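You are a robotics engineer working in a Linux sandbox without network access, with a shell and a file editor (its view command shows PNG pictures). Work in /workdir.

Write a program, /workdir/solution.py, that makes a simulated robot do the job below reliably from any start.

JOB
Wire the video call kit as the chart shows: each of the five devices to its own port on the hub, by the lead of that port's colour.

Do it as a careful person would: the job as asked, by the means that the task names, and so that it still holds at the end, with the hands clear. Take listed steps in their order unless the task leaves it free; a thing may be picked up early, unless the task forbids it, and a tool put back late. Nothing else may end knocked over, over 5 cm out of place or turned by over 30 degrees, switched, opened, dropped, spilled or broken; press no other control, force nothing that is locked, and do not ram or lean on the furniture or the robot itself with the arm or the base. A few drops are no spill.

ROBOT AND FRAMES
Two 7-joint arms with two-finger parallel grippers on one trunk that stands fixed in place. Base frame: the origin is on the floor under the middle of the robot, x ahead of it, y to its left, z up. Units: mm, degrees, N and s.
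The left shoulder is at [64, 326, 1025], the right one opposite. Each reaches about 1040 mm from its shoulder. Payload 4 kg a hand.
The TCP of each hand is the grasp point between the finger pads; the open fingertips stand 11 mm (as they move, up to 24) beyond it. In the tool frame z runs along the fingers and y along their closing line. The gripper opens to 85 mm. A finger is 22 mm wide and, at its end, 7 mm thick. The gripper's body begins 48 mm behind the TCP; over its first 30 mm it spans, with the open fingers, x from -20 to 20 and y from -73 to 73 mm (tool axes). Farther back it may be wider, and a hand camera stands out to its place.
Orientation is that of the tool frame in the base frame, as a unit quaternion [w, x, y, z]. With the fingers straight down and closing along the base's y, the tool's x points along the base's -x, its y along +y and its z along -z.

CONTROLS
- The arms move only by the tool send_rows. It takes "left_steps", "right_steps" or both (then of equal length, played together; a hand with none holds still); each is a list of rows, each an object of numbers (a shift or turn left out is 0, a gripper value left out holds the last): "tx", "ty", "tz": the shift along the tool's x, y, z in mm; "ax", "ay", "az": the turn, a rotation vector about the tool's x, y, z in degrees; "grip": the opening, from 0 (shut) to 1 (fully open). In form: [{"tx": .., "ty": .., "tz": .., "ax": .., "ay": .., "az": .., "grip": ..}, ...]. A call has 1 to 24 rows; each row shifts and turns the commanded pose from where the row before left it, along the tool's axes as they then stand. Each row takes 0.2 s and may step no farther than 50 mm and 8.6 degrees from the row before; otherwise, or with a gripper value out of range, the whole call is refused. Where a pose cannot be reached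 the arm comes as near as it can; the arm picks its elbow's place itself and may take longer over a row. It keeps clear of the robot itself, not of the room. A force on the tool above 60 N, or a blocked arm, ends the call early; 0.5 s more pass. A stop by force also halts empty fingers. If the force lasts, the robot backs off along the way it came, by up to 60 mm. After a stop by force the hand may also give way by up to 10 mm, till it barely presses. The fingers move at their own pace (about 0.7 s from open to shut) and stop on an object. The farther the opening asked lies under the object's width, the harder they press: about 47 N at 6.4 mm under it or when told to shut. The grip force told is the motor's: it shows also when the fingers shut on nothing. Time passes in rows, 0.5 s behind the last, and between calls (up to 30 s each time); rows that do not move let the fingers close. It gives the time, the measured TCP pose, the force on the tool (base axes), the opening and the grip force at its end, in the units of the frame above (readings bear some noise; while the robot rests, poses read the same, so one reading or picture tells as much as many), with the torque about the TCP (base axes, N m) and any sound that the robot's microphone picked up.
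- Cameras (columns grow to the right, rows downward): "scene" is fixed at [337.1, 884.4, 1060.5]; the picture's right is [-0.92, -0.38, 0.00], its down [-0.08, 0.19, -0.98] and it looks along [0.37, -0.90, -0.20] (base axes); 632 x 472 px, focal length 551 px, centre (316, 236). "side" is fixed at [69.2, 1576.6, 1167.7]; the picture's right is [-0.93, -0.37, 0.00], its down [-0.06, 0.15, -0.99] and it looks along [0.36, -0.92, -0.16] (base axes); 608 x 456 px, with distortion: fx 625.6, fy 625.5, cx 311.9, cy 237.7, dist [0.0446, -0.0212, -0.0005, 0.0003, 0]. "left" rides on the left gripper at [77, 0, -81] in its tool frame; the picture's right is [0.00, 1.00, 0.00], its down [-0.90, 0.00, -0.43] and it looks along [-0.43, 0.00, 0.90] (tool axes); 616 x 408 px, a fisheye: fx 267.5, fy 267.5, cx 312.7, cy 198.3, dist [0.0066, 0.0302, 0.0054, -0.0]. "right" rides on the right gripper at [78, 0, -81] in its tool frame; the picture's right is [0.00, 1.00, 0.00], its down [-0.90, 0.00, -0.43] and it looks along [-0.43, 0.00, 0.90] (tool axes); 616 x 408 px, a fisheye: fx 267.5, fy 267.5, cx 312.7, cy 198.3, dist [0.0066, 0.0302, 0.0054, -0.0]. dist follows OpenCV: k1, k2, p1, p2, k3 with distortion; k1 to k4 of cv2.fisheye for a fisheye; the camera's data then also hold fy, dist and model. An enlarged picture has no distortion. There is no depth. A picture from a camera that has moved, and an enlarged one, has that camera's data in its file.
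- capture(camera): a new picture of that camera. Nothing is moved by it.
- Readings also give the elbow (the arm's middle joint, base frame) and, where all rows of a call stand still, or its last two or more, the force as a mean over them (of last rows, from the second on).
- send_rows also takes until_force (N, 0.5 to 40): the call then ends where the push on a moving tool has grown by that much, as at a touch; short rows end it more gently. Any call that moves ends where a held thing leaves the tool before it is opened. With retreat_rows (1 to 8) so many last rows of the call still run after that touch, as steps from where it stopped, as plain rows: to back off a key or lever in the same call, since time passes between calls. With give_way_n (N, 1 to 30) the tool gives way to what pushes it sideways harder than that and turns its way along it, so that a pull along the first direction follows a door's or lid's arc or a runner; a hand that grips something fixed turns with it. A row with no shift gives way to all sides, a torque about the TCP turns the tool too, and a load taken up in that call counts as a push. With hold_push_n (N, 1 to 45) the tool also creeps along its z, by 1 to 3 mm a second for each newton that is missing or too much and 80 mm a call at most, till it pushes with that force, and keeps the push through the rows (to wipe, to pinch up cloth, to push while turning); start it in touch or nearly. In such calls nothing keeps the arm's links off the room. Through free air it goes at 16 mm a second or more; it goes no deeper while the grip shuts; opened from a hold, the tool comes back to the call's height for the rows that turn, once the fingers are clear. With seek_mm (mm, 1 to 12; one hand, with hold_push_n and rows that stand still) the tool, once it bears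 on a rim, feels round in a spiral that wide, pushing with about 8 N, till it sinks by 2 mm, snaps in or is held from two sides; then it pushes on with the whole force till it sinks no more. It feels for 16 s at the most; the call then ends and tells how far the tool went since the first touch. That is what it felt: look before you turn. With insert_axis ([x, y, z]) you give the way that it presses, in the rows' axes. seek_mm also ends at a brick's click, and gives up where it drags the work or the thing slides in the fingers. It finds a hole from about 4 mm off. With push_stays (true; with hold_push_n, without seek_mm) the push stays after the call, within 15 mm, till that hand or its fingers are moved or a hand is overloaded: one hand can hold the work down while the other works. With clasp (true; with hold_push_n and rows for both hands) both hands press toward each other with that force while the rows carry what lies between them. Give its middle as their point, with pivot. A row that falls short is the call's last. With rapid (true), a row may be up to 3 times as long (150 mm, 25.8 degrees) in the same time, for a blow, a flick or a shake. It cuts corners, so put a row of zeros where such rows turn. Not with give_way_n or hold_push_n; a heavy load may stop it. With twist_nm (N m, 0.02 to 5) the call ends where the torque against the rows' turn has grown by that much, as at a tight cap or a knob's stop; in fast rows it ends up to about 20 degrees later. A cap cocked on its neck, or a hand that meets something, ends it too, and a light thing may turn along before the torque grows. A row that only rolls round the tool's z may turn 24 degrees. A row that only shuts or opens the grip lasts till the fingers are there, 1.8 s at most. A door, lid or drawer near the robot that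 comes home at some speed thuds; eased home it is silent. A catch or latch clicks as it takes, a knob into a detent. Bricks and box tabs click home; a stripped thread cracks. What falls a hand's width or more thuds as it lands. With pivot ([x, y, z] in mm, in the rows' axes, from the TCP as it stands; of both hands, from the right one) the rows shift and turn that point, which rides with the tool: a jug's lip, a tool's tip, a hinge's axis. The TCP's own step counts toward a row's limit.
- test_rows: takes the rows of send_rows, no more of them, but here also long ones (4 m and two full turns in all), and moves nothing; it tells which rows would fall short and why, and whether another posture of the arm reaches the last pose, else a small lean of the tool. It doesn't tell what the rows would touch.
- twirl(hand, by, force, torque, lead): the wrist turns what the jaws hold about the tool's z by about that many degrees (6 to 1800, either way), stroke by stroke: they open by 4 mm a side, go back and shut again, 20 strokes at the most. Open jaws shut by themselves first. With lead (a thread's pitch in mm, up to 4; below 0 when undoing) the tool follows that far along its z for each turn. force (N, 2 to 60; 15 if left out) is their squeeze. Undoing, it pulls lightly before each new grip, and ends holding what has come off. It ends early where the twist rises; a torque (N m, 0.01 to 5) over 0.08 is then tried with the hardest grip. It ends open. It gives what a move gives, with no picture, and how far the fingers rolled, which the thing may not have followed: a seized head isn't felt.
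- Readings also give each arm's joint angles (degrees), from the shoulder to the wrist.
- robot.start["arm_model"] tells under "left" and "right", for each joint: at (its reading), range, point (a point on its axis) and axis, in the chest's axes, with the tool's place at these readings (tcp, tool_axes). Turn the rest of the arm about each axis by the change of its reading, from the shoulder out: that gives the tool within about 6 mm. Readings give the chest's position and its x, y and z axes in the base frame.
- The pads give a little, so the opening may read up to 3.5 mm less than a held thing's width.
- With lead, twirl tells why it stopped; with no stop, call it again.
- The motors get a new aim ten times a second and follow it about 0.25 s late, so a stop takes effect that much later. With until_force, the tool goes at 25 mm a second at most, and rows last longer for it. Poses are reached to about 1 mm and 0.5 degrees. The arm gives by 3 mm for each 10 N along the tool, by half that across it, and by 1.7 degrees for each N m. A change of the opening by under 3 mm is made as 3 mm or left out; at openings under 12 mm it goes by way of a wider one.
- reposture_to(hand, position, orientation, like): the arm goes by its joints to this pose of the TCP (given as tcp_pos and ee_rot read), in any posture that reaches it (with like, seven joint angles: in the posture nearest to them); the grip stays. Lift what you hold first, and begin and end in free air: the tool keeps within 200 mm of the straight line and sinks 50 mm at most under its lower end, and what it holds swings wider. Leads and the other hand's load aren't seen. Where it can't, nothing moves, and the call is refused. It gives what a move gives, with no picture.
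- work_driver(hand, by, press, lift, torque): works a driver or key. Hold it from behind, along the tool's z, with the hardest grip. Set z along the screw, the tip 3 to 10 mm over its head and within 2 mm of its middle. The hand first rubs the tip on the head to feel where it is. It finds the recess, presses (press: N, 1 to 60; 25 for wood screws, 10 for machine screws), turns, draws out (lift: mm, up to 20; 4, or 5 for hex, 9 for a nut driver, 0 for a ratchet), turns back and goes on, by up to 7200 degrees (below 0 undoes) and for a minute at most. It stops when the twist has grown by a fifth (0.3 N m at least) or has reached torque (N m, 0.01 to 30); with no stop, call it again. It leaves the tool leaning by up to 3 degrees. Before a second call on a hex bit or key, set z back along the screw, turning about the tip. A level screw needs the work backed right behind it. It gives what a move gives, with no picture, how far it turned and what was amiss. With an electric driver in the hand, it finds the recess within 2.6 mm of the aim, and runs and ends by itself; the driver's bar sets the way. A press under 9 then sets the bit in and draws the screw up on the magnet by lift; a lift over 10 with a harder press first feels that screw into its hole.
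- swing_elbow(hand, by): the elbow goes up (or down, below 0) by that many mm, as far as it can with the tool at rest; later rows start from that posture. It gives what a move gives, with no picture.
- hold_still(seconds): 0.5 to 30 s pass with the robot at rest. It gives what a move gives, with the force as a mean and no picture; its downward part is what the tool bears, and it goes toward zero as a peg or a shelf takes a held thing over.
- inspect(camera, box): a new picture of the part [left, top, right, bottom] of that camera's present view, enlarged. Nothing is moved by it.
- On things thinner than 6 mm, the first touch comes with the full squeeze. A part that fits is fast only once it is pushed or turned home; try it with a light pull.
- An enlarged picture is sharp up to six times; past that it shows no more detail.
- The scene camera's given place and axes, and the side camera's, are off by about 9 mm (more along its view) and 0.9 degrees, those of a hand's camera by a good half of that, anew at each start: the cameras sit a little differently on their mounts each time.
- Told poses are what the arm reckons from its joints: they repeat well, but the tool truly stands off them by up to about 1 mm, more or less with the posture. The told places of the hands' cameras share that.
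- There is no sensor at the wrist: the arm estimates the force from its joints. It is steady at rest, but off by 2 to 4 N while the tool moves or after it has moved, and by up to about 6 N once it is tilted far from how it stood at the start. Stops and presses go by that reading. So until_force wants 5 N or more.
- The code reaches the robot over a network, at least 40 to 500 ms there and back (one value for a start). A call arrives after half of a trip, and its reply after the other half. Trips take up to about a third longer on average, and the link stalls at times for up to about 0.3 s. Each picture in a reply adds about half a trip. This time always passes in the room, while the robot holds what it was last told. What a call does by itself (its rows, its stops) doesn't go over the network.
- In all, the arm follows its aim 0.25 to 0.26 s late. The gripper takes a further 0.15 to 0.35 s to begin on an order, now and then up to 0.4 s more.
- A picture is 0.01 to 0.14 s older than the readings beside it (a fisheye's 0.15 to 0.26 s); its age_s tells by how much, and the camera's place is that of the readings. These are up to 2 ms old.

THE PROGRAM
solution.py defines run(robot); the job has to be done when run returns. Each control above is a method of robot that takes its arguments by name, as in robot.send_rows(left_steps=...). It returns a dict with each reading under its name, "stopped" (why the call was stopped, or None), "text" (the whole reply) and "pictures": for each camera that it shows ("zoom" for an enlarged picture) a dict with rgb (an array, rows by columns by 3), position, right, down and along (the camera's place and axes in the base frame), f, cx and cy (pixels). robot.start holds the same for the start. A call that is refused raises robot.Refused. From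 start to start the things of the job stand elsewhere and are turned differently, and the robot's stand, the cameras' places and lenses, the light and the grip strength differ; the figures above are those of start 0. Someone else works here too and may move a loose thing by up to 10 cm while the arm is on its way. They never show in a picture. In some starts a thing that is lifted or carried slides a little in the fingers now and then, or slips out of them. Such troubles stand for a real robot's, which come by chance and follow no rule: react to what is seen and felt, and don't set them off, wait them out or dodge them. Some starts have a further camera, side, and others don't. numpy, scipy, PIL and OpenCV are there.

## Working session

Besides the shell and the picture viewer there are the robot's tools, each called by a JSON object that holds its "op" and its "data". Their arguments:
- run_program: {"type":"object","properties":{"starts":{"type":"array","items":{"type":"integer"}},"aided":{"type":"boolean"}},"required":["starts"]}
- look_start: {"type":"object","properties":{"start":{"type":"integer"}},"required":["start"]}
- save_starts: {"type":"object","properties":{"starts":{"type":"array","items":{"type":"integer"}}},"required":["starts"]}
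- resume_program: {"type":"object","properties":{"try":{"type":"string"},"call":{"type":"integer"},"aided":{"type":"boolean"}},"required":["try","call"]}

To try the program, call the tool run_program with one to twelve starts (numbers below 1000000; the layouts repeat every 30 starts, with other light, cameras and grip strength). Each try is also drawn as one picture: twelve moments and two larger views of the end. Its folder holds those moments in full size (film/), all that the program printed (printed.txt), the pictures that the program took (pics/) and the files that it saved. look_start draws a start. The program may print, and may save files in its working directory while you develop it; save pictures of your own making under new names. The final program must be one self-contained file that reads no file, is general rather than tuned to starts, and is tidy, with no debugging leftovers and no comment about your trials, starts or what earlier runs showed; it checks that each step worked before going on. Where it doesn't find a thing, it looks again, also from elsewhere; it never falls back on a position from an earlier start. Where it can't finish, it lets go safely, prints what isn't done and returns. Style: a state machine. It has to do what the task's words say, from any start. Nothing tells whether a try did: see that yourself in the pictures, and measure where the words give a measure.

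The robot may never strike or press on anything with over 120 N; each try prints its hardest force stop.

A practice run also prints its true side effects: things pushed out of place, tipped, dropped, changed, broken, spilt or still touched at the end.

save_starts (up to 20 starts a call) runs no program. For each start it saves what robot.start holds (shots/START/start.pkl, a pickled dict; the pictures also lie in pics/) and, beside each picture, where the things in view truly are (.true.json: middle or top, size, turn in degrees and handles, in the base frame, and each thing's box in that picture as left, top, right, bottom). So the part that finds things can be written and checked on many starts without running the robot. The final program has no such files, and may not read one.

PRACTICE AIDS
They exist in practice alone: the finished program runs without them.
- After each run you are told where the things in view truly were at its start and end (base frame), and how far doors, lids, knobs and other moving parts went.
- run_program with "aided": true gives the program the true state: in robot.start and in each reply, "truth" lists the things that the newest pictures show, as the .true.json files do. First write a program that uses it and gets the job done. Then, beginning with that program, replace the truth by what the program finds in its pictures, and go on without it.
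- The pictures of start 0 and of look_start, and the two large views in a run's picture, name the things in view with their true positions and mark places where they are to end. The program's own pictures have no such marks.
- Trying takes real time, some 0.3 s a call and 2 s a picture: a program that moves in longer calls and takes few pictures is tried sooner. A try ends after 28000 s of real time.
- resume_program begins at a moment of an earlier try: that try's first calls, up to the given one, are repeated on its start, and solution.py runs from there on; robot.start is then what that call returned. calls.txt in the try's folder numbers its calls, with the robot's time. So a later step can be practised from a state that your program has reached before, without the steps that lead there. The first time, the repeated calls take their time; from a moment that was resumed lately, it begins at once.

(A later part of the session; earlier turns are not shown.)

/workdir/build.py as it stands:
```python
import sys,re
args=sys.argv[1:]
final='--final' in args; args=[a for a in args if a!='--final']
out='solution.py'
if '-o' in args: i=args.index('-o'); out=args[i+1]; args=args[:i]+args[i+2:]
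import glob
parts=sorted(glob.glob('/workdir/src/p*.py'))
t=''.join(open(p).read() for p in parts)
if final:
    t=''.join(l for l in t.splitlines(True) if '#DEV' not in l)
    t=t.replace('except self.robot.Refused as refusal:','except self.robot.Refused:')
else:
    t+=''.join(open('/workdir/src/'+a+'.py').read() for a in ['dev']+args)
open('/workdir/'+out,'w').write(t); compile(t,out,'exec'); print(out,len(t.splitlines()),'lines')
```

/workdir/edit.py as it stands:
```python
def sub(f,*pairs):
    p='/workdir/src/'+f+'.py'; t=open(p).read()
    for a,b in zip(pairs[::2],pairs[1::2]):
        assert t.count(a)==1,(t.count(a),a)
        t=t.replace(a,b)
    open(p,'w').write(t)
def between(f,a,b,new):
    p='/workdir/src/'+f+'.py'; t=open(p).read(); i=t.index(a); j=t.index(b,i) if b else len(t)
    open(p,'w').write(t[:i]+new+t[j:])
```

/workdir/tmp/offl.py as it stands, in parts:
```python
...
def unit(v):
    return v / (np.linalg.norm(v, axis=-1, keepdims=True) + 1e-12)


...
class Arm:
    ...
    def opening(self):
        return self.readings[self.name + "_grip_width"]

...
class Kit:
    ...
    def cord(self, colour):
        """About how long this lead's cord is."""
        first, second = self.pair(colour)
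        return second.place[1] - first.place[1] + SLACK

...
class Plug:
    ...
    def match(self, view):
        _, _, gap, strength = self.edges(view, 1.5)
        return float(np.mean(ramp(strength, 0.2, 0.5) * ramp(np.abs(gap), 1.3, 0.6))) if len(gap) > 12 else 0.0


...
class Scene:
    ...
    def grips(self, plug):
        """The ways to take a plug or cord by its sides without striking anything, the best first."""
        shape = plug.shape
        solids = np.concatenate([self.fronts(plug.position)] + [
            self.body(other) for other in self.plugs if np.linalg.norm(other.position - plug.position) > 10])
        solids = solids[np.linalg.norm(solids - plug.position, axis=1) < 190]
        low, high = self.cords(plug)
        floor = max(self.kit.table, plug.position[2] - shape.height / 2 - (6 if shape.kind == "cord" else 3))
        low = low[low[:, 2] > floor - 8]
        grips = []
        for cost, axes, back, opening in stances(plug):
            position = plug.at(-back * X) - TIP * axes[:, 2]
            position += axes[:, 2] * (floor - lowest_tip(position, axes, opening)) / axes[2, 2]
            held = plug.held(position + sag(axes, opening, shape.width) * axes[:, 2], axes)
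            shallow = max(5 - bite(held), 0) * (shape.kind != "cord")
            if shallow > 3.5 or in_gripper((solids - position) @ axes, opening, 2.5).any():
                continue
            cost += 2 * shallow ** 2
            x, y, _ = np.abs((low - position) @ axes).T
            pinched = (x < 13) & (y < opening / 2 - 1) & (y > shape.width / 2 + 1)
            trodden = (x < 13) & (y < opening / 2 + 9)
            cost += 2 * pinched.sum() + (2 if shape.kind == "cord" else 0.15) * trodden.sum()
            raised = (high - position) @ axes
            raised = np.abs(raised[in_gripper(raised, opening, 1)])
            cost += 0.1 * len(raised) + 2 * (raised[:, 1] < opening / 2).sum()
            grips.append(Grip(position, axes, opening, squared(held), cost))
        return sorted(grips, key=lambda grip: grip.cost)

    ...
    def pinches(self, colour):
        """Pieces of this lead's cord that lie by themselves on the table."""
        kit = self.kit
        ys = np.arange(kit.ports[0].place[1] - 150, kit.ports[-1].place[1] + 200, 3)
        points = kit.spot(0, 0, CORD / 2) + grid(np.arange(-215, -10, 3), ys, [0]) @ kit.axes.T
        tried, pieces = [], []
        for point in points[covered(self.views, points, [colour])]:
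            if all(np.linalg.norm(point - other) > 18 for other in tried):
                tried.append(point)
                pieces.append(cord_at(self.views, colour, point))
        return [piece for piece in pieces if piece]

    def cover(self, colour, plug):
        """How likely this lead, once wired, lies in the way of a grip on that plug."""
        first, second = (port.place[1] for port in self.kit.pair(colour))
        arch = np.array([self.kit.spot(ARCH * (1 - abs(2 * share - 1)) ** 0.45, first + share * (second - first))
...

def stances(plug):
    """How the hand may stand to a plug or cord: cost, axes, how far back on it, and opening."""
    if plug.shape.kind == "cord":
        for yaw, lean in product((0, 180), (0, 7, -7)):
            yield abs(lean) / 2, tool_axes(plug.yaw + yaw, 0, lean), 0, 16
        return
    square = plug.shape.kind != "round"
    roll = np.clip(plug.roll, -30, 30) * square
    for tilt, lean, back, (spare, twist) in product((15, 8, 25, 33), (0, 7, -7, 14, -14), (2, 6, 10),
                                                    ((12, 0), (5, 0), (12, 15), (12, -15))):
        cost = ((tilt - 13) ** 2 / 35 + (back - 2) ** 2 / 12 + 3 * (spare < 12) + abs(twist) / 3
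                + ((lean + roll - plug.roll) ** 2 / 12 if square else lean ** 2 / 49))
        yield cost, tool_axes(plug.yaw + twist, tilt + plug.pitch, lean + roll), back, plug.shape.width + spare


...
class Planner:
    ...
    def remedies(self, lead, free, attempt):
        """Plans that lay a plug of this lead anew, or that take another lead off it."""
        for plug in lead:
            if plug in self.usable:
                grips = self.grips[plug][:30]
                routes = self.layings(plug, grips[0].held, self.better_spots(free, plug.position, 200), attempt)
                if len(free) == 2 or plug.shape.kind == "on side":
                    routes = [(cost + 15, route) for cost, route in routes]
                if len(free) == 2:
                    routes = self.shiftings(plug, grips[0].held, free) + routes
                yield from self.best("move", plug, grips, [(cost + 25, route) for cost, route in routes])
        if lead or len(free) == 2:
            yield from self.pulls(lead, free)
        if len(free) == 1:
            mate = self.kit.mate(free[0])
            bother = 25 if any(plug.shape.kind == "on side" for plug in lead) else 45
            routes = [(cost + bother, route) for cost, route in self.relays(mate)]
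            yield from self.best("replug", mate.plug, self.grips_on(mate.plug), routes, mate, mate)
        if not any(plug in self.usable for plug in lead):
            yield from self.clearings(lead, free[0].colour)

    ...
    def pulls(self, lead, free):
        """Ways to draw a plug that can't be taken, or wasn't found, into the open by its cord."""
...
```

```bash
cd /workdir; ls runs | tail -5; ./lw 039_start573 1700 1950 | cut -c1-220 | head -90
```

```text
039_start582
039_start583
039_start589
039_start591
039_start593
 1702 . rows 10 {16} r [ 598.9 -158.8 1073.3] F [-1.3 0.3 -0.8] w 21.2 J [ -22 57 -107 102 -83 -93 -84] 
 1712 . rows 10 {16} r [ 609.5 -222.1 962.1] F [ 0.1 0.2 -1.1] w 21.2 J [ -30 69 -104 102 -86 -89 -75] 
 1722 . rows 10 {16} r [ 619.9 -285. 852.7] F [-1.1 0.1 -0.4] w 21.2 J [-34 80 -99 95 -88 -88 -62] 
 1727 . rows 4 {16} r [ 634.5 -284.4 801.6] F [-1.4 -1. -0.2] w 21.2 J [-34 85 -95 94 -84 -85 -62] 
 1727 == AIM
 1728 . rows 1 r [ 636.7 -286.3 803.6] F [-1.1 -0.8 -2. ] w 21.2 J [-33 84 -95 93 -84 -85 -61] 
 1730 held white [0.9, 0.1, 0.0, 0.1, 0.0, 0.1] tip [0.9 0.1 0. ] score 0.90 w 21.2
 1732 . rows 3 r [ 655.6 -279.3 802.7] F [-2.3 -1.8 -1.3] w 21.2 J [-31 84 -94 89 -84 -84 -59] 
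 1738 . rows 24 {7} r [ 670.7 -280. 802. ] F [-1.8 -1.8 -0.9] w 21.2 J [-30 84 -94 86 -84 -84 -56] stop
 1740 . rows 2 r [ 662.8 -279.5 803.5] F [ 1.1 -1.2 -1.9] w 21.2 J [-30 84 -94 87 -84 -84 -58] 
 1740 gauge white short 2.7 hole [0.0, 0.23, -0.39] tip [-2.7 -0. 0.9] turn [0.1 3.2 0.1] score 0.95
 1740 == ENTER
 1742 . rows 2 r [ 665.5 -285.7 799.9] F [-2. 0.4 -2. ] w 21.2 J [-32 85 -93 91 -81 -82 -60] 
 1743 . rows 1 r [ 664.4 -286.5 799.8] F [-2. 0.2 -1.5] w 21.2 J [-33 85 -93 92 -80 -82 -60] 
 1744 . rows 1 r [ 665.3 -285.4 798.7] F [-1.4 0.6 -2. ] w 21.2 J [-32 85 -93 91 -80 -82 -61] 
 1747 . rows 14 {8} r [ 670.5 -285.9 799.4] F [-0.4 0. -0.5] w 21.2 J [-32 85 -93 90 -80 -82 -60] stop
 1747 ENTER white 0 depth 1.5 off [-0.3 0.3] [-0.4 0. -0.5]
 1747 == PRESS
 1749 . rows 6 r [ 671.8 -286.2 799.9] F [-6.5 -0.7 0.3] w 21.2 J [-32 84 -93 89 -81 -82 -59] 
 1749 PRESS white 0 depth 2.5 off [-0.3 0.3] askew [ 0.3 -0.5 -0.2] [-6.5 -0.7 0.3] 
 1752 . rows 6 r [ 675.3 -286. 799.6] F [-10.5 -0.3 0. ] w 21.2 J [-32 84 -92 89 -82 -80 -59] 
 1752 PRESS white 1 depth 6.1 off [-0.1 0.2] askew [-0.2 -0.2 0.1] [-10.5 -0.3 0. ] 
 1756 . rows 7 r [ 678.5 -285.9 798.6] F [-12.7 -0.8 0.5] w 21.2 J [-31 84 -91 88 -82 -80 -58] ['heard: snap']
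 1756 PRESS white 2 depth 9.4 off [-0.1 -0.7] askew [ 0.4 -0.1 -0. ] [-12.7 -0.8 0.5] snap
 1756 == RELEASE
 1757 . rows 3 r [ 678.4 -286. 798.4] F [ 7.2 2.3 -2.8] w 20.7 J [-32 84 -92 89 -80 -81 -59] 
 1759 . rows 1 r [ 678.4 -286. 798.3] F [-0.3 0.4 -1.4] w 29.7 J [-32 84 -92 89 -80 -81 -59] 
 1760 . rows 5 r [ 656.2 -288.9 856.6] F [ 0.4 -0.6 -2.1] w 29.7 J [-33 79 -96 91 -87 -85 -59] 
 1760 SEAT white ([-3.1, 0.17, -0.03], 'score 0.93')
 1760 == SURVEY
 1762 . rows 6 r [ 599.4 -290.5 1040.9] F [ 1.2 0.1 -2.5] w 29.7 J [ -35 62 -109 85 -103 -98 -56] 
 1763 . jump r [ 592.1 -271.7 1015. ] F [-0.7 -0.3 -1.5] w 29.7 J [ -28 49 -78 73 -129 -89 -42] 
 1766 . jump r [ 449.9 -479.9 1040.4] F [-0.4 -0.2 0.1] w 29.7 J [ -83 41 -100 101 -134 -74 -23] 
 1769 . jump l [ 628.9 4.7 1020.6] F [1.4 0.7 1. ] w 21.2 J [ 17 58 -65 33 56 101 133] 
 1773 . jump l [ 593.5 281.5 1020.3] F [ 2.1 -1.1 -0.6] w 21.2 J [-28 48 -78 72 50 89 140] 
 1783 . jump l [ 662.8 557.4 1019.9] F [ 1. -0.1 -0.4] w 21.2 J [ -31 49 -31 40 22 89 -168] 
 1787 == CHOOSE
 1787 == LOOK
 1797 . jump l [ 450.4 480.1 1039.7] F [ 1.1 -0.2 -1.1] w 21.2 J [ -82 43 -102 101 48 76 156] 
 1799 . jump r [ 617.9 -188.8 1049.5] F [-1. 0.1 -1.5] w 29.7 J [ -21 47 -80 72 -126 -82 -34] 
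 1800 . rows 5 r [ 646.5 -294.4 904.8] F [-1.2 0.3 -1.5] w 32.9 J [ -34 58 -75 85 -116 -67 -31] 
 1800 == GRASP
 1801 . rows 1 r [ 656.9 -292.1 865.8] F [-0.8 -0.8 -1.1] w 32.9 J [ -32 61 -72 85 -113 -64 -32] 
 1802 . rows 4 r [ 668.5 -288.5 819.3] F [-0.8 -0.3 0.1] w 32.9 J [ -30 66 -69 85 -109 -60 -34] 
 1803 . rows 9 {6} r [ 673.9 -287.5 798.3] F [-1.9 -0.3 0.1] w 32.9 J [ -29 67 -67 85 -107 -59 -35] 
 1803 touch False short 0.2
 1804 . rows 1 r [ 673.9 -287.6 798.6] F [-1.9 -0.3 0.1] w 32.9 J [ -29 67 -67 85 -107 -59 -35] 
 1805 . rows 1 r [ 672.1 -289.9 798.7] F [-4.7 -0.9 0.3] w 23.7 J [ -30 67 -67 85 -107 -59 -36] 
 1805 width 23.7
 1807 . rows 1 r [ 671.9 -290.2 798.9] F [-1. -0.1 -1.6] w 32.9 J [ -30 67 -67 85 -107 -59 -36] 
 1808 . rows 4 r [ 658.2 -291.4 856.6] F [-0.8 -0.6 -2.8] w 32.9 J [ -32 62 -71 86 -112 -62 -33] 
 1808 == SURVEY
 1810 . rows 6 r [ 599.4 -298.1 1040.6] F [-2.2 -1.1 -1.9] w 32.9 J [ -39 47 -85 80 -127 -79 -26] 
 1810 . jump r [ 592.3 -271.5 1014.4] F [-0.3 -1.9 -1.8] w 32.9 J [ -27 49 -78 73 -129 -89 -42] 
 1814 . jump r [ 449.6 -480.2 1040.6] F [ 0.9 1.4 -1.7] w 32.9 J [ -83 41 -100 101 -134 -74 -23] 
 1817 . jump l [ 628.4 4.4 1020.2] F [ 1.7 0.5 -0.7] w 21.2 J [ 17 58 -65 34 56 100 132] 
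 1820 . jump l [ 593.3 282. 1021. ] F [ 1.1 -0.6 0.5] w 21.2 J [-29 49 -78 72 50 89 140] 
 1830 . jump l [ 663.4 557.7 1020.3] F [ 1.5 -0.4 -0.7] w 21.2 J [ -31 50 -32 40 23 90 -168] 
 1835 == CHOOSE
 1836 == LOOK
 1847 . jump l [ 449.7 479.8 1039.5] F [ 1.2 -0.5 -0.4] w 21.2 J [ -82 43 -102 101 48 76 155] 
 1849 . jump r [ 617. -189.7 1049.7] F [-1.3 -2.3 -1.7] w 32.9 J [ -21 47 -80 72 -126 -83 -34] 
 1850 . rows 5 r [ 646.1 -295.9 904.3] F [ 0.1 0.3 -1.1] w 32.9 J [ -34 58 -76 85 -116 -68 -30] 
 1850 == GRASP
 1851 . rows 2 r [ 655.9 -293.3 866.1] F [-0.6 0.3 -0.9] w 32.9 J [ -32 61 -72 85 -113 -64 -32] 
 1852 . rows 4 r [ 667.9 -289.6 819.4] F [-2.1 0.1 0.5] w 32.9 J [ -30 66 -69 85 -109 -61 -34] 
 1853 . rows 9 {6} r [ 673.4 -288.4 798.6] F [-0.4 -0.1 -0.2] w 32.9 J [ -30 68 -68 84 -107 -59 -34] 
 1853 touch False short 0.3
 1854 . rows 1 r [ 673.1 -288.6 798.5] F [-0.4 -0.1 0. ] w 32.9 J [ -30 68 -68 84 -107 -59 -34] 
 1855 . rows 1 r [ 672.2 -290.3 798.3] F [-2.2 -1.1 0.3] w 23.7 J [ -30 67 -67 84 -108 -59 -35] 
 1855 width 23.7
 1857 . rows 1 r [ 673.1 -288.5 798.5] F [-1.7 -1.1 -0.9] w 33.1 J [ -30 67 -67 85 -107 -59 -35] 
 1858 . rows 5 r [ 657.6 -293.2 856.8] F [ 0. 0.9 -1.3] w 33.1 J [ -32 62 -72 86 -111 -63 -34] 
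 1858 == SURVEY
 1859 . rows 6 r [ 598.9 -298.5 1041.2] F [-0.3 -2. -2.9] w 33.1 J [ -39 47 -85 81 -127 -80 -26] 
 1860 . jump r [ 592.1 -271.3 1014. ] F [-0.8 -2. -1.8] w 33.1 J [ -28 49 -78 73 -129 -88 -42] 
 1864 . jump r [ 449.9 -480.3 1040.5] F [-0.5 1.1 -1.7] w 33.1 J [ -83 42 -101 101 -134 -75 -23] 
 1867 . jump l [ 629.4 4.6 1020.4] F [1.3 0.2 0.2] w 21.2 J [ 17 59 -65 33 56 101 133] 
 1870 . jump l [ 593.6 281.3 1020.5] F [-0.3 -0.9 1.2] w 21.2 J [-28 49 -78 72 51 89 140] 
 1880 . jump l [ 662.9 557.1 1020. ] F [ 2.2 -0.7 -0.4] w 21.2 J [ -31 49 -30 40 22 89 -168] 
 1885 == CHOOSE
 1885 == LOOK
 1896 . jump l [ 450.2 480. 1040.3] F [ 0.1 -0.7 0.3] w 21.2 J [ -82 43 -101 101 48 76 156] 
 1898 . jump r [ 617.8 -189.6 1049.5] F [-1. -2. -0.6] w 33.1 J [ -21 47 -80 72 -126 -83 -34] 
 1899 . rows 5 r [ 645.8 -295.5 904.6] F [-0.7 -1.4 -0.9] w 33.1 J [ -34 58 -76 85 -116 -67 -31] 
 1899 == GRASP
 1900 . rows 2 r [ 655.7 -293.3 865.4] F [ 0.1 -0.9 -0.9] w 33.1 J [ -32 61 -72 86 -113 -64 -32] 
 1901 . rows 4 r [ 667.9 -289.8 819.2] F [-2.3 0.1 -0.1] w 33.1 J [ -30 66 -69 85 -109 -61 -34] 
 1902 . rows 9 {6} r [ 673. -288.4 798.6] F [-0.6 -1. 1.3] w 33.1 J [ -30 67 -68 85 -107 -59 -35] 
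 1902 touch False short 0.4
```

```bash
cd /workdir; cat src/p2_kit.py; sed -n 1,400p src/p3_vision.py
```

```text
# ---------------------------------------------------------------- finding the ports

Sighting = namedtuple("Sighting", "arm colour middle view corners")
CORNERS = np.array([[0, 1, 1], [0, -1, 1], [0, -1, -1], [0, 1, -1]]) * [0, *FRAME / 2]
PAD_CORNER = np.array([11.0, 1.7, 7.6])   # in the tool frame, y from the open pad's face


def upright_patch(middle, half_width, half_height, pitch):
    """Points of an upright plane across the robot's view, as rows and columns of a picture."""
    rows, columns = (np.arange(-int(h / pitch), int(h / pitch) + 1) * pitch
                     for h in (half_height, half_width))
    return middle - rows[:, None, None] * Z - columns[None, :, None] * Y


def name_colour(rgb):
    red, green, blue = rgb / max(rgb.max(), 1)
    if min(red, green, blue) > 0.62:
        return "white"
    if min(red, green) > 0.62:
        return "yellow"
    return COLOURS[int(np.argmax(rgb))]


def frame_corners(view, middle):
    """The corners of the frame near this point, from lines through its edges; None if ragged."""
    pitch = 0.15
    light = view.sample(view.rgb, upright_patch(middle, *(FRAME / 2 + 5), pitch)).max(2) ** 2.2
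    light = cv2.GaussianBlur(light, (0, 0), 1.5)
    lines = []
    for axis, sign in product((0, 1), (-1, 1)):
        image = light.T if axis else light
        along, across = ((np.arange(n) - (n - 1) / 2) * pitch for n in image.shape)
        rows = np.abs(along) < FRAME[1 - axis] / 2 - 4
        band = np.abs(across - sign * FRAME[axis] / 2) < 3
        slope = -sign * np.gradient(image, axis=1)[rows][:, band]
        weight = np.maximum(slope - 0.4 * slope.max(1, keepdims=True), 1e-9)
        edge = weight @ across[band] / weight.sum(1)
        good = np.abs(edge - np.median(edge)) < 0.45
        if good.mean() < 0.7:
            return None
        lines.append(np.polyfit(along[rows][good], edge[good], 1))
    corners = []
    for (a, b), (c, d) in ((lines[i], lines[j]) for i, j in ((0, 2), (1, 2), (1, 3), (0, 3))):
        right = (a * d + b) / (1 - a * c)
        corners.append(middle - right * Y - (c * right + d) * Z)
    return np.array(corners)


def find_frames(arm, told, middle):
    """Port frames near the upright plane through this point: bright rings on a dark housing."""
    pitch = 0.5
    view = told.corrected(arm.mount_error)
    points = upright_patch(middle, 280, 80, pitch)
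    image = view.sample(view.rgb, points)
    offset = np.abs(upright_patch(np.zeros(3), *(FRAME / 2 + 3), pitch)[..., 1:])
    inside = (offset < FRAME / 2).all(-1)
    ring = inside & (offset > [9.5, 7]).any(-1)
    template = np.where(ring, 1, np.where(inside & (offset > 2.5).any(-1), 0.5, 0))
    light = np.sqrt(image.max(2).astype(np.float32))
    score = cv2.matchTemplate(light, template.astype(np.float32), cv2.TM_CCOEFF_NORMED)
    peaks = (score > 0.66) & (score == cv2.dilate(score, np.ones((41, 41))))
    height, width = template.shape
    found = []
    for row, column in np.argwhere(peaks):
        centre = points[row + height // 2, column + width // 2]
        corners = frame_corners(view, centre)
        if corners is None or not view.sees(corners, 4).all():
            continue
        size = np.ptp(corners[:, 1:], axis=0) / FRAME
        if np.abs(size - 1).max() < 0.2 and abs(size[0] - size[1]) < 0.12:
            colour = name_colour(np.median(image[row:row + height, column:column + width][ring], 0))
            place = view.position + (corners.mean(0) - view.position) / size.mean()
            found.append(Sighting(arm, colour, place, told, view.project(corners)))
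    return found


def find_pads(arm, pose, opening, told):
    """The inner front corners of the open fingers' light side faces, as (arm, view, point, pixel)."""
    position, axes = pose
    view = told.corrected(arm.mount_error)
    steps = np.arange(-6, 6, 0.1)

    def profile(start, along, across):
        points = start + steps[:, None, None] * along + across[None]
        values = view.sample(view.rgb, position + points @ axes.T).mean(1).astype(np.float32)
        return np.gradient(cv2.GaussianBlur(values ** 2.2, (1, 0), 0, sigmaY=2) ** (1 / 2.2), axis=0)

    def peak(slope, about=0.0, spread=3.0):
        best = steps[np.argmax(slope * np.exp(-0.5 * ((steps - about) / spread) ** 2))]
        weight = np.maximum(slope * (np.abs(steps - best) < 0.4 * spread + 0.3), 0) ** 2
        return weight @ steps / (weight.sum() + 1e-9)

    corners, edges, slopes = [], [], []
    for sign in (-1, 1):
        corner = PAD_CORNER * [1, sign, 1] + sign * opening / 2 * Y
        edge = corner + sign * Y * peak(profile(corner, sign * Y, np.outer(np.arange(-24, -6, 0.5), Z)).mean(1))
        corners.append(position + axes @ corner)
        edges.append(edge)
        slopes.append(np.linalg.norm(profile(edge, Z, np.outer(sign * np.arange(1.2, 4, 0.1), Y)), axis=1))
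    both = peak(np.minimum(*slopes))    # edges of the things behind don't line up at both fingers
    for c, e, s in zip(corners, edges, slopes): log("pad", arm.name[0], "%.2f %.2f" % (abs(e[1]) - PAD_CORNER[1] - opening / 2, peak(s, both, 0.8)))  #DEV
    return [(arm, told, corner, view.project(position + axes @ (edge + peak(slope, both, 0.8) * Z)))
            for corner, edge, slope in zip(corners, edges, slopes)]


def find_hole(view, port):
    """The middle of the port's dark opening, on the plane of its face; None if it doesn't show."""
    pitch, width = 0.1, SHAPES[port.colour].nose_width
    points = upright_patch(port.place, width / 2 + 5, 9, pitch)
    light = cv2.GaussianBlur(view.sample(view.rgb, points).max(2).astype(np.float32), (0, 0), 1.5)
    offset = np.abs(points - port.place)
    core = (offset[..., 1] < 2.5) & (offset[..., 2] < 2.5)
    dark, bright = np.percentile(light[core], 10), np.percentile(light[offset[..., 1] < 4], 75)
    _, labels, boxes, middles = cv2.connectedComponentsWithStats(
        (light < 0.6 * dark + 0.4 * bright).astype(np.uint8))
    for label in set(labels[core]) - {0}:
        left, top, across, high, _ = boxes[label]
        enclosed = min(left, top) > 0 and left + across < light.shape[1] and top + high < light.shape[0]
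        if enclosed and abs(across * pitch - width) < 2 and high * pitch > 2.5:
            return points[0, 0] - pitch * (middles[label][0] * Y + middles[label][1] * Z)
    return None


class Port:
    def __init__(self, colour, place):
        self.colour, self.place = colour, place
        self.plug, self.wired = None, False    # the plug seen in it, and whether that snapped home


class Kit:
    """The row of ports. Fitting it to what was seen also finds the cameras' mounting errors."""

    def __init__(self, arms, sightings, pads=()):
        firsts, pictures = [], {}
        for seen in sightings:
            alike = [first.colour == seen.colour and abs(first.middle[1] - seen.middle[1]) < 45
                     for first in firsts]
            if not any(alike):
                firsts.append(seen)
            pictures.setdefault((seen.arm, seen.view), []).append(([*alike, True].index(True), seen.corners))

        def row(values):
            axes = turn(values[12] * Z)
            return axes, values[13] * X + values[14] * Z + np.outer(values[15:], axes[:, 1])

        def misfit(values):
            errors = dict(zip(arms, values[:12].reshape(2, 6)))
            axes, places = row(values)
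            parts = [values[:12] / np.tile([5, 5, 5, 0.6, 0.6, 0.6], 2), values[12:13] / 5]
            for (arm, told), frames in pictures.items():
                numbers, pixels = zip(*frames)
                corners = places[list(numbers), None] + CORNERS @ axes.T
                scale = np.linalg.norm(corners - told.position, axis=2, keepdims=True) / told.focal
                gaps = (told.corrected(errors[arm]).project(corners) - pixels) * scale
                common = gaps.mean((0, 1))
                parts += [common / 0.5, (gaps - common).ravel() / 0.4]
            for arm, told, point, pixel in pads:
                scale = np.linalg.norm(point - told.position) / told.focal
                parts.append((told.corrected(errors[arm]).project(point) - pixel) * scale / 0.15)
            return np.concatenate(parts)

        middles = np.array([first.middle for first in firsts])
        guess = np.r_[arms[0].mount_error, arms[1].mount_error, 0, np.median(middles, 0)[::2], middles[:, 1]]
        fit = least_squares(misfit, guess, loss="soft_l1", f_scale=1.5, max_nfev=40)
        for arm, error in zip(arms, fit.x[:12].reshape(2, 6)):
            arm.mount_error = error
        self.axes, places = row(fit.x)
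        self.ports = sorted((Port(first.colour, place) for first, place in zip(firsts, places)),
                            key=lambda port: port.place[1])
        self.inward = self.axes[:, 0]
        self.table = fit.x[14] - PORT_HEIGHT
        log("kit", len(sightings), np.round(fit.x[:15], 2).tolist(), "rms %.2f" % np.std(fit.fun[13:]), [(p.colour[0], round(p.place[1], 1)) for p in self.ports])  #DEV

    @property
    def complete(self):
        return all(len(self.pair(colour)) == 2 for colour in COLOURS)

    def pair(self, colour):
        return [port for port in self.ports if port.colour == colour]

    def mate(self, port):
        return next(other for other in self.pair(port.colour) if other is not port)

    def cord(self, colour):
        """About how long this lead's cord is."""
        first, second = self.pair(colour)
        return second.place[1] - first.place[1] + SLACK

    def spot(self, gap, y, height=0.0):
        """The point so far in front of the faces and so high over the table."""
        first = self.ports[0].place
        return np.array([*(first + (y - first[1]) * self.axes[:, 1] - gap * self.inward)[:2], self.table + height])

    def gap(self, points):
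        return (self.ports[0].place - points) @ self.inward

    def seat(self, port):
        """A plug that is home in this port."""
        return Plug(SHAPES[port.colour], port.place - BODY / 2 * self.inward, self.axes)


# ---------------------------------------------------------------- seeing the leads

# Each lead's log(red / green) and log(blue / green), less those of the table top.
HUES = {"red": (0.70, 0.24), "green": (-0.94, -0.18), "blue": (-0.67, 0.86),
        "yellow": (-0.03, -0.92), "white": (-0.19, 0.28)}
GREY = np.array([-0.2, 0.33])


def ramp(values, low, high):
    return np.clip((values - low) / (high - low), 0, 1)


def paint(view, bare):
    """Give the view a map for each lead colour, and one of the table, from the table's colour."""
    shade = np.log(cv2.GaussianBlur(view.rgb.astype(np.float32), (0, 0), 0.9) + 10) - bare
    hue, light = shade[..., ::2] - shade[..., 1:2], shade.mean(2)
    view.maps = {"table": ramp(np.linalg.norm(hue, axis=2), 0.2, 0.12)}
    for colour, (u, v) in HUES.items():
        length = np.hypot(u, v)
        along = hue @ np.float32([u, v]) / length
        off = np.abs(hue @ np.float32([-v, u])) / length
        if colour == "white":
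            share = (ramp(along, 0.06, 0.27) * ramp(along, 0.62, 0.5) * ramp(off, 0.18, 0.1)
                     * ramp(light, -0.45, -0.1))
        else:
            share = (ramp(along, max(GREY @ (u, v) / length, 0.08), 0.75 * length)
                     * ramp(off - 0.15 * along, 0.16, 0.06))
        view.maps[colour] = share.astype(np.float32)
    return view


def table_colour(view, points):
    """The table top's log colour at these of its points; None if too few of them show it."""
    points = points[view.sees(points, 2)]
    if len(points) < 40:
        return None
    shade = np.log(view.sample(view.rgb, points[None])[0].astype(np.float32) + 10)
    middle = np.median(shade, 0)
    alike = np.ptp(shade - middle, axis=1) < 0.12
    return np.median(shade[alike], 0) if alike.mean() > 0.55 else None


def covered(views, points, colours=COLOURS):
    """Which of the points lie on a lead of these colours in every view that sees them."""
    seen = np.array([view.sees(points) for view in views])
    found = np.zeros(len(points), bool)
    for colour in colours:
        on = np.array([view.sample(view.maps[colour], points[None])[0] > 0.45 for view in views])
        found |= (on | ~seen).all(0)
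    return found & seen.any(0)


def lying(colour):
    """The shapes in which this lead's plug may lie: as it should, or on its narrow side."""
    shape = SHAPES[colour]
    on_side = shape._replace(kind="on side", width=shape.height, height=shape.width)
    return [shape] if shape.kind == "round" else [shape, on_side]


@lru_cache(None)
def hulls(shape):
    """Points on the body and on the strain relief, in the plug's frame."""
    edge = 0.8 if shape.kind == "round" else 1.8
    ring = np.array([[0, np.cos(a), np.sin(a)] for a in np.arange(0.01, 2 * np.pi, np.pi / 12)])
    normals = np.concatenate([ring * np.cos(a) + X * np.sin(a) for a in (-1.3, -0.7, -0.1, 0.1, 0.7, 1.3)])
    core = np.sign(normals)
    if shape.kind == "round":
        core[:, 1:] = unit(normals[:, 1:])
    body = core * (np.array([BODY, shape.width, shape.height]) / 2 - edge) + edge * normals
    relief = np.concatenate([3.95 * ring - BODY / 2 * X, 2.85 * ring - (BODY / 2 + RELIEF) * X])
    return body, relief


class Plug:
    """A plug's pose, and how well the pictures bear it out (0 to 1)."""

    def __init__(self, shape, position, axes, score=0.0):
        self.shape, self.colour = shape, shape.colour
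        self.position, self.axes, self.score = position, axes, score

    def at(self, points):
        return self.position + np.asarray(points, float) @ self.axes.T

    @property
    def tip(self):
        return self.at((BODY / 2 + self.shape.nose) * X)

    @property
    def nose(self):
        """The corners of the nose, whose bare metal can look like the white or the blue lead."""
        half = self.shape.nose_width / 2
        across = ([-2.5, 2.5], [-half, half]) if self.shape.kind == "on side" else ([-half, half], [-2.5, 2.5])
        return self.at(grid([BODY / 2, BODY / 2 + self.shape.nose], *across))

    @property
    def yaw(self):
        return heading(self.axes[:, 0])

    @property
    def pitch(self):
        return np.degrees(np.arcsin(self.axes[2, 0]))

    @property
    def roll(self):
        return np.degrees(np.arcsin(self.axes[2, 1]))

    def nudged(self, step):
        return Plug(self.shape, self.at(step[:3]), self.axes @ turn(step[3:]))

    def carried(self, position, axes):
        """This plug, given in a tool's frame, in the base frame."""
        return Plug(self.shape, position + axes @ self.position, axes @ self.axes, self.score)

    def held(self, position, axes):
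        """This plug in the frame of a tool at this pose."""
        return self.carried(-axes.T @ position, axes.T)

    def outline(self, view):
        """Points of the plug's frame along its outline in the view, and the outward normals."""
        scale = view.focal / ((self.position - view.position) @ view.axes[:, 2])
        parts = []
        for hull in hulls(self.shape):
            pixels = view.project(self.at(hull)).astype(np.float32)
            order = cv2.convexHull(pixels, returnPoints=False)[:, 0]
            order = np.r_[order, order[0]]
            edges = np.diff(pixels[order], axis=0)
            length = np.r_[0, np.cumsum(np.linalg.norm(edges, axis=1))]
            where = np.arange(0, length[-1], scale)
            points = np.stack([np.interp(where, length, c) for c in hull[order].T], 1)
            normals = unit(edges[np.searchsorted(length, where, "right") - 1][:, ::-1] * [1, -1])
            parts.append((points, normals, pixels[order]))
        (body, body_normals, body_hull), (relief, relief_normals, relief_hull) = parts
        cord = view.silhouette(self.at(grid([-BODY / 2, -BODY / 2 - 2 * RELIEF], [-0.1, 0.1], [0])))

        def clear(points, *silhouettes):
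            return ~np.any([view.within(s, self.at(points), 0.8 * scale)
                            for s in (*silhouettes, *view.blind)], 0)

        metal = [view.silhouette(self.nose)] if self.colour in ("white", "blue") else []
        keep_body = clear(body, relief_hull, cord, *metal)
        keep_relief = clear(relief, body_hull) & (relief[:, 0] > 0.5 - BODY / 2 - RELIEF)
        return (np.r_[body[keep_body], relief[keep_relief]],
                np.r_[body_normals[keep_body], relief_normals[keep_relief]], scale)

    def edges(self, view, reach):
        """For each outline point: how far out the picture's edge lies, and how strong it is."""
        points, normals, scale = self.outline(view)
        inside = view.sees(self.at(points), 3)
        points, normals = points[inside], normals[inside]
        if not len(points):
            return points, normals, np.zeros(0), np.zeros(0)
        width = max(3, int(6 / scale))
        steps = np.arange(-int(reach * 4) - width, int(reach * 4) + width + 1) / 4
        pixels = view.project(self.at(points))[:, None] + scale * steps[:, None] * normals[:, None]
        profile = cv2.remap(view.maps[self.colour], (pixels - 0.5).astype(np.float32), None,
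                            cv2.INTER_LINEAR, borderMode=cv2.BORDER_REPLICATE)
        drop = np.maximum(profile[:, :-2 * width] - profile[:, 2 * width:], 1e-6)
        steps = steps[width:-width]
        best = steps[np.argmax(drop * np.exp(-0.5 * (steps / reach) ** 2), 1)]
        weight = drop * (np.abs(steps - best[:, None]) <= width / 2)
        weight = np.maximum(weight - 0.5 * weight.max(1, keepdims=True), 0)
        return points, normals / scale, weight @ steps / weight.sum(1), drop.max(1)

    def fit(self, views, spread, reaches=(5, 4, 3, 2, 1.5), pivot=(0, 0, 0)):
        """The pose that matches the outline best, given this pose as a prior.

        The spread is that of the pivot's place and of the turns about it, in the plug's axes.
        """
        def drift(other):
            return np.r_[(other.at(pivot) - self.at(pivot)) @ self.axes, turn_between(self.axes, other.axes)] / spread

        plug = self
        for reach in reaches:
            near = [plug.nudged(step) for step in np.eye(6) * 0.1]
            rows, gaps = [np.array([drift(other) - drift(plug) for other in near]).T * 10], [-drift(plug)]
            for view in views:
                points, normals, gap, strength = plug.edges(view, reach)
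                pixels = view.project(plug.at(points))
                slopes = np.stack([((view.project(other.at(points)) - pixels) * normals).sum(1)
                                   for other in near], 1) * 10
                weight = ramp(strength, 0.15, 0.6) / np.hypot(1, 2.5 * gap / reach) / (0.4 * reach + 0.4)
                rows.append(slopes * weight[:, None])
                gaps.append(gap * weight)
            plug = plug.nudged(np.linalg.lstsq(np.concatenate(rows), np.concatenate(gaps), rcond=None)[0])
        plug.scores = [plug.match(view) for view in views]  #DEV
        plug.score = float(np.mean([plug.match(view) for view in views]))
        return plug

    def tail(self, views):
        """How much more of its colour lies behind the body than ahead of it."""
        points = grid(np.arange(19, 31), [-1, 0, 1], [0])
        shares = [view.sample(view.maps[self.colour], self.at([-points, points])).mean(1) for view in views]
        return float(np.mean(shares, 0) @ [1, -1])

    def match(self, view):
        _, _, gap, strength = self.edges(view, 1.5)
        return float(np.mean(ramp(strength, 0.2, 0.5) * ramp(np.abs(gap), 1.3, 0.6))) if len(gap) > 12 else 0.0


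class Chart:
    """A view laid flat on a level plane, a millimetre to the pixel; rows run along x."""

    def __init__(self, view, low, high, height):
        self.view, self.low, self.height = view, np.floor(low), height
        axes = [np.arange(a, b) for a, b in zip(self.low, high)]
        self.points = grid(*axes, [height]).reshape(len(axes[0]), -1, 3)

    def share(self, name):
        return self.view.sample(self.view.maps[name], self.points)


def plug_guesses(view, shape, place):
    """Level poses for a plug that lies about this place, the likeliest first."""
    half = shape.width / 2
    inner = np.r_[grid(np.arange(-13, 14, 3.2), [2 - half, 0, half - 2], [0]),
                  grid(np.arange(-17, -34, -1.5), [0], [0])]
    outer = np.r_[grid(np.arange(-22, 14, 3.2), [-half - 4, half + 4], [0]), grid([20, 22, 24, 26], [-3, 0, 3], [0]),
                  grid([-22, -25], [-6, 6], [0])]
    poses = [Plug(shape, place + turn(yaw * Z)[:, 0] * slide, turn(yaw * Z))
             for yaw in range(0, 360, 10) for slide in (-8, -4, 0, 4, 8)]
    values = view.sample(view.maps[shape.colour], np.array([pose.at(np.r_[inner, outer]) for pose in poses]))
    merit = values[:, :len(inner)].mean(1) - values[:, len(inner):].mean(1)
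    best = poses[np.argmax(merit)]
    opposite = np.array([pose.axes[:, 0] @ best.axes[:, 0] < 0 for pose in poses])
    return best, poses[np.argmax(np.where(opposite, merit, -9))]


def likelihood(plug):
    return plug.score - 0.08 * (plug.shape.kind == "on side")


def find_plugs(views, colour, low, high, table, hidden=()):
    """Loose plugs of this colour on the table between two corners, apart from the hidden ones."""
    height = table + SHAPES[colour].height / 2
    disc = cv2.getStructuringElement(cv2.MORPH_ELLIPSE, (9, 9))
    plugs = []
    for view in views:
        chart = Chart(view, low, high, height)
        share = view.maps[colour].copy()
        for plug in hidden:
            hull = cv2.convexHull(view.project(plug.at(1.2 * hulls(plug.shape)[0])).astype(np.int32))
            cv2.fillConvexPoly(share, hull, 0)
        thick = cv2.erode((view.sample(share, chart.points) > 0.5).astype(np.uint8), disc, borderValue=0)
        _, _, sizes, middles = cv2.connectedComponentsWithStats(thick)
        for size, (column, row) in zip(sizes[1:, cv2.CC_STAT_AREA], middles[1:]):
            place = chart.points[int(row), int(column)]
            if size < 12 or any(np.linalg.norm(place - p.position) < 12 for p in plugs):
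                continue
            seeing = [v for v in views if v.sees(place, 25)]
            if not seeing:
                continue
            fits = []
            for shape in lying(colour):
                if not any(fit.score > 0.85 for fit in fits):
                    both = [guess.fit(seeing, (10, 10, 2.5, 8, 6, 20))
                            for guess in plug_guesses(view, shape, place)]
                    fits.append(max(both, key=lambda p: p.score + 0.5 * p.tail(seeing)))
            plugs += [fit for fit in fits if fit.score > 0.5]
    best = []
    for plug in sorted(plugs, key=likelihood, reverse=True):
        if all(np.linalg.norm(plug.position - other.position) > 13 for other in best):
            best.append(plug)
    return best


def plug_in(kit, port, views):
    """The plug that these views show in this port, home or not; None if there is none."""
    seat, fits = kit.seat(port), []
    for view, out in product(views, (0, 7)):
        view = view.placed(view.position, view.axes)
        view.blind = [view.silhouette(port.place + CORNERS @ kit.axes.T)]
        fits.append(seat.nudged(-out * np.eye(6)[0]).fit([view], (3, 1.5, 0.5, 0.3, 0.2, 0.3), (3, 2, 1.5)))
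    best = max(fits, key=lambda plug: plug.score)
    return best if best.score > 0.45 else None


def cord_at(views, colour, place, heights=(0,)):
    """The single straight piece of this cord about here, at these heights over the place, as a Plug."""
    points = grid(np.arange(-14, 15), np.arange(-14, 15), heights)
    points = place + points[np.linalg.norm(points[:, :2], axis=1) < 14]
    points = points[covered(views, points, [colour])]
    if len(points) < 45:
        return None
    _, spread, directions = np.linalg.svd((points - points.mean(0))[:, :2] / np.sqrt(len(points)), False)
    if spread[0] < 6 or spread[1] > 2:
        return None
    return Plug(Shape(colour, "cord", CORD, CORD, 0, 0), points.mean(0), turn(heading(directions[0]) * Z))


def cord_over(views, colour, place):
    """The piece of this cord nearest to a place on the table, though it may be raised off it."""
    points = place + grid(np.arange(-24, 25, 2), np.arange(-24, 25, 2), np.arange(0, 46, 2))
    points = points[covered(views, points, [colour])]
    if not len(points):
        return None
    nearest = points[np.argmin(np.linalg.norm((points - place) * [1, 1, 0.4], axis=1))]
    piece = cord_at(views, colour, nearest, np.arange(-16, 27, 2))
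    if piece and piece.position[2] < place[2] + 4:
        return cord_at(views, colour, np.array([*piece.position[:2], place[2]])) or piece
    return piece
```

```bash
cd /workdir; ./py - <<'EOF'
from edit import *
sub('p4_plan',
'''        for cost, axes, back, opening in stances(plug):
''','''        for cost, axes, back, opening in stances(plug, any(plug is port.plug for port in self.kit.ports)):
''',
'''def stances(plug):
    """How the hand may stand to a plug or cord: cost, axes, how far back on it, and opening."""
''','''def stances(plug, in_port):
    """How the hand may stand to a plug or cord: cost, axes, how far back on it, and opening.

    A loose plug swings into line with the pads as they shut; one in a port can't.
    """
''',
'''    for tilt, lean, back, (spare, twist) in product((15, 8, 25, 33), (0, 7, -7, 14, -14), (2, 6, 10),
                                                    ((12, 0), (5, 0), (12, 15), (12, -15))):
''','''    for tilt, lean, back, (spare, twist) in product((15, 8, 25, 33), (0, 7, -7, 14, -14), (2, 6, 10),
                                                    ((12, 0), (5, 0), (12, 15), (12, -15))):
        if in_port and (twist or (square and abs(lean) > 10)):
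            continue
''',
'''        if lead or len(free) == 2:
            yield from self.pulls(lead, free)
''','''        yield from self.pulls(lead, free)
''',
'''        pieces = []
        for piece in self.scene.pinches(colour):
            way = min((plug.position - piece.position for plug in lead), key=np.linalg.norm,
                      default=100 * piece.axes[:, 0])
''','''        pieces = []
        for piece in self.scene.pinches(colour):
            if lead:
                way = min((plug.position - piece.position for plug in lead), key=np.linalg.norm)
            elif anchor is None:
                way = 100 * piece.axes[:, 0]
            else:    # the rest of the cord leads on, away from the wired plug
                way, bother = (piece.position - anchor) * [1, 1, 0], 65
                way = unit(way) * max(kit.cord(colour) - 40 - np.linalg.norm(way), 60)
''')
EOF
python3 build.py; cat pl.py; ./py pl.py 5 039_start573:1787
```

```text
solution.py 1882 lines
# pl.py n RUN:t1,t2 : offline plans
from devlib import *
from collections import Counter
import time
S=lib()
for a in sys.argv[2:]:
    run,ts=a.split(':'); ts=[int(t) for t in ts.split(',')]
    times=[t for t,_,_ in replay(S,run)]
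    want={max([t for t in times if t<=T] or times[:1]) for T in ts}
    for t,sc,arms in replay(S,run):
        if t not in want: continue
        sc=sc(); t0=time.time(); pl=S.Planner(sc,arms); P=pl.plans(Counter())
        print('##',run,t,'%.1fs'%(time.time()-t0),{k[0]:round(v) for k,v in pl.hindrances().items()})
        seen=set(); n=0
        for p in P:
            if (p.kind,p.plug.colour) in seen: continue
            seen.add((p.kind,p.plug.colour)); print('  ',showplan(p).replace('np.float64','').replace('.,',',').replace('.]',']')); n+=1
            if n>=int(sys.argv[1]): break
## 039_start573 1784 0.3s {}
   replug r white flat [ 689. -286] -> -286 [([559,  99])] grip 10.1 cost 38.2
   pull r white cord [ 590. -244] -> None [([619, -61]), ([-0,  1]), 450] grip 0.0 cost 73.7
```

```bash
cd /workdir; ./py mkresume.py 039_start573 1761; python3 build.py x_resume
```

```text
call ['578', '1630.1', 's', 'send_rows'] wired [np.True_, np.True_, np.True_, np.True_, False, np.True_, np.True_, np.True_, np.True_, np.True_]
solution.py 1900 lines
```

{"op": "resume_program", "data": {"try": "039_start573", "call": 578, "aided": true}}

```text
start 573: the program ran to its end; ended at 1971 s after 118 calls; force stops 0; side effects: none; picture: runs/040_start573/film.png
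truly, at the start (base frame, mm): blue lead middle [663.0, 275.0, 742.0]; blue plug middle [644.0, 408.0, 745.0], turned 6.0 degrees; blue plug middle [688.0, 412.0, 745.0], turned 6.0 degrees; yellow lead middle [564.0, -200.0, 745.0]; yellow plug middle [548.0, -93.0, 747.0], turned -2.0 degrees; yellow plug middle [585.0, -98.0, 747.0], turned 0.0 degrees; green lead middle [536.0, 70.0, 743.0]; green plug middle [543.0, 190.0, 747.0], turned -14.0 degrees; green plug middle [586.0, 179.0, 747.0], turned -14.0 degrees; red lead middle [586.0, 469.0, 743.0]; red plug middle [634.0, 585.0, 746.0], turned -33.0 degrees; red plug middle [671.0, 561.0, 746.0], turned -33.0 degrees; white lead middle [585.0, -103.0, 742.0]; white plug middle [625.0, 52.0, 746.0], turned -22.0 degrees; white plug middle [666.0, 35.0, 746.0], turned -23.0 degrees
truly, at the end (base frame, mm): blue lead middle [580.0, 357.0, 760.0]; blue plug middle [690.0, 499.0, 782.0], turned -89.0 degrees; blue plug middle [689.0, 204.0, 781.0], turned -92.0 degrees; yellow lead middle [603.0, 308.0, 765.0]; yellow plug middle [692.0, 248.0, 782.0], turned -91.0 degrees; yellow plug middle [692.0, 368.0, 782.0], turned -90.0 degrees; green lead middle [623.0, 51.0, 771.0]; green plug middle [691.0, 159.0, 782.0], turned -89.0 degrees; green plug middle [691.0, -40.0, 782.0], turned -91.0 degrees; red lead middle [584.0, -43.0, 760.0]; red plug middle [691.0, 72.0, 782.0], turned -90.0 degrees; red plug middle [691.0, -158.0, 782.0], turned -90.0 degrees; white lead middle [652.0, -90.0, 780.0]; white plug middle [688.0, -285.0, 782.0], turned -89.0 degrees; white plug middle [690.0, 116.0, 782.0], turned -90.0 degrees
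```

```bash
cd /workdir; ./py mv.py 040_start573 | cut -c1-200 | tail -20
```

```text
##### 040_start573 
  1527 replug r white [688 -287] -> -286 [599 -51] w20.7 POP e4/8@14 SEAT | 1734w 
```

View /workdir/runs/040_start573/film.png

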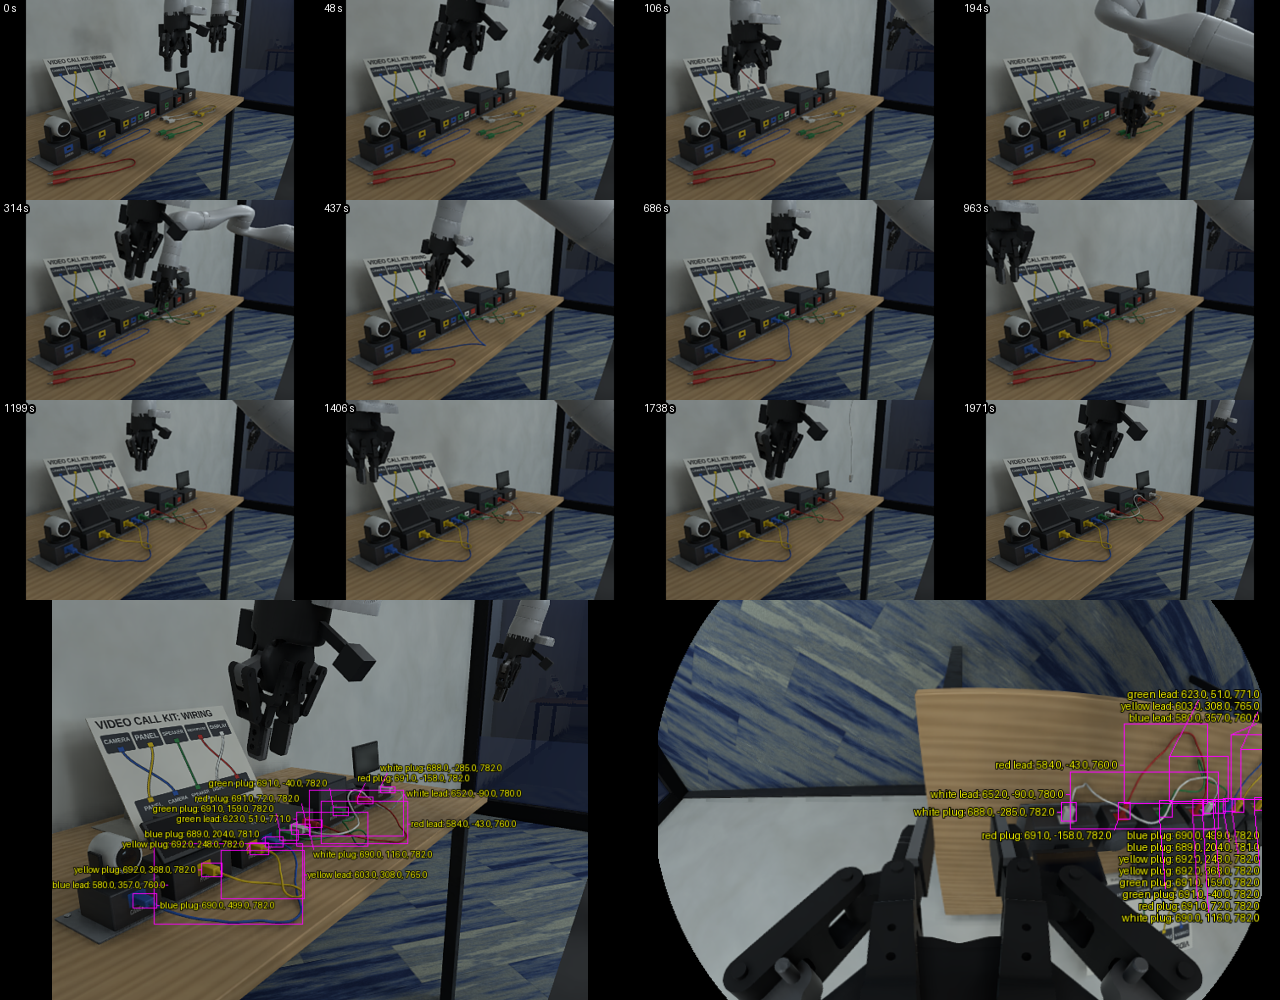

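```bash
cd /workdir; ls runs/040_start573; grep -h "SEAT" runs/03[019]_start*/log.txt | sed 's/.*SEAT //' | python3 -c "
import sys,re,collections,numpy as np
d=collections.defaultdict(list)
for l in sys.stdin:
    m=re.match(r'(\w+) \(\[(-?[\d.]+)',l)
    if m: d[m[1]].append(float(m[2]))
for k,v in d.items(): print(k,len(v),np.percentile(v,[0,5,25,50,75,95,100]).round(1))
"; grep -n "SEAT\|PRESS\|ENTER" runs/040_start573/log.txt | cut -c1-170
```

```text
calls.txt
data.pkl
film
film.png
log.txt
pics
printed.txt
solution.py
green 78 [-1.9 -1.  -0.4 -0.2  0.2  0.5  1.4]
blue 75 [-2.4 -1.4 -0.8 -0.5 -0.   0.5  0.7]
white 73 [-3.1 -2.2 -1.1 -0.6 -0.2  0.5  0.8]
red 74 [-2.5 -2.  -0.9 -0.4 -0.   0.7  0.8]
yellow 76 [-1.5 -1.3 -0.6 -0.2  0.1  0.6  1.9]
63: 1695 == ENTER
67: 1701 ENTER white 0 depth 3.5 off [0.  0.6] [-1.  -0.1 -0.8]
68: 1701 == PRESS
70: 1702 PRESS white 0 depth 3.8 off [0.  0.6] askew [ 0.  -0.4  0.1] [-11.2  -2.3   1.9] 
72: 1706 PRESS white 1 depth 7.8 off [-0.   0.5] askew [ 0.  -0.2 -0. ] [-13.8  -1.7   1.6] snap
78: 1710 SEAT white ([-2.46, 0.01, 0.14], 'score 0.96')
135: 1802 == ENTER
138: 1808 ENTER white 0 depth 1.5 off [-0.5 -0.4] [-0.1  0.1  0. ]
139: 1808 == PRESS
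141: 1810 PRESS white 0 depth 2.2 off [-0.6 -0.5] askew [ 0.  -0.6 -0.1] [-10.9   2.2   3.2] 
143: 1814 PRESS white 1 depth 4.8 off [-0.4 -0.5] askew [0.1 0.2 0. ] [-15.2   2.4   3.9] 
145: 1819 PRESS white 2 depth 6.1 off [-0.3 -1.2] askew [-0.4 -0.9  0.2] [-22.7   4.4   4.2] 
147: 1822 PRESS white 3 depth 10.5 off [-0.4 -1.6] askew [ 0.1 -0.   0. ] [-22.4   5.1   4.5] snap
153: 1827 SEAT white ([-0.01, 0.22, 0.02], 'score 0.98')
```

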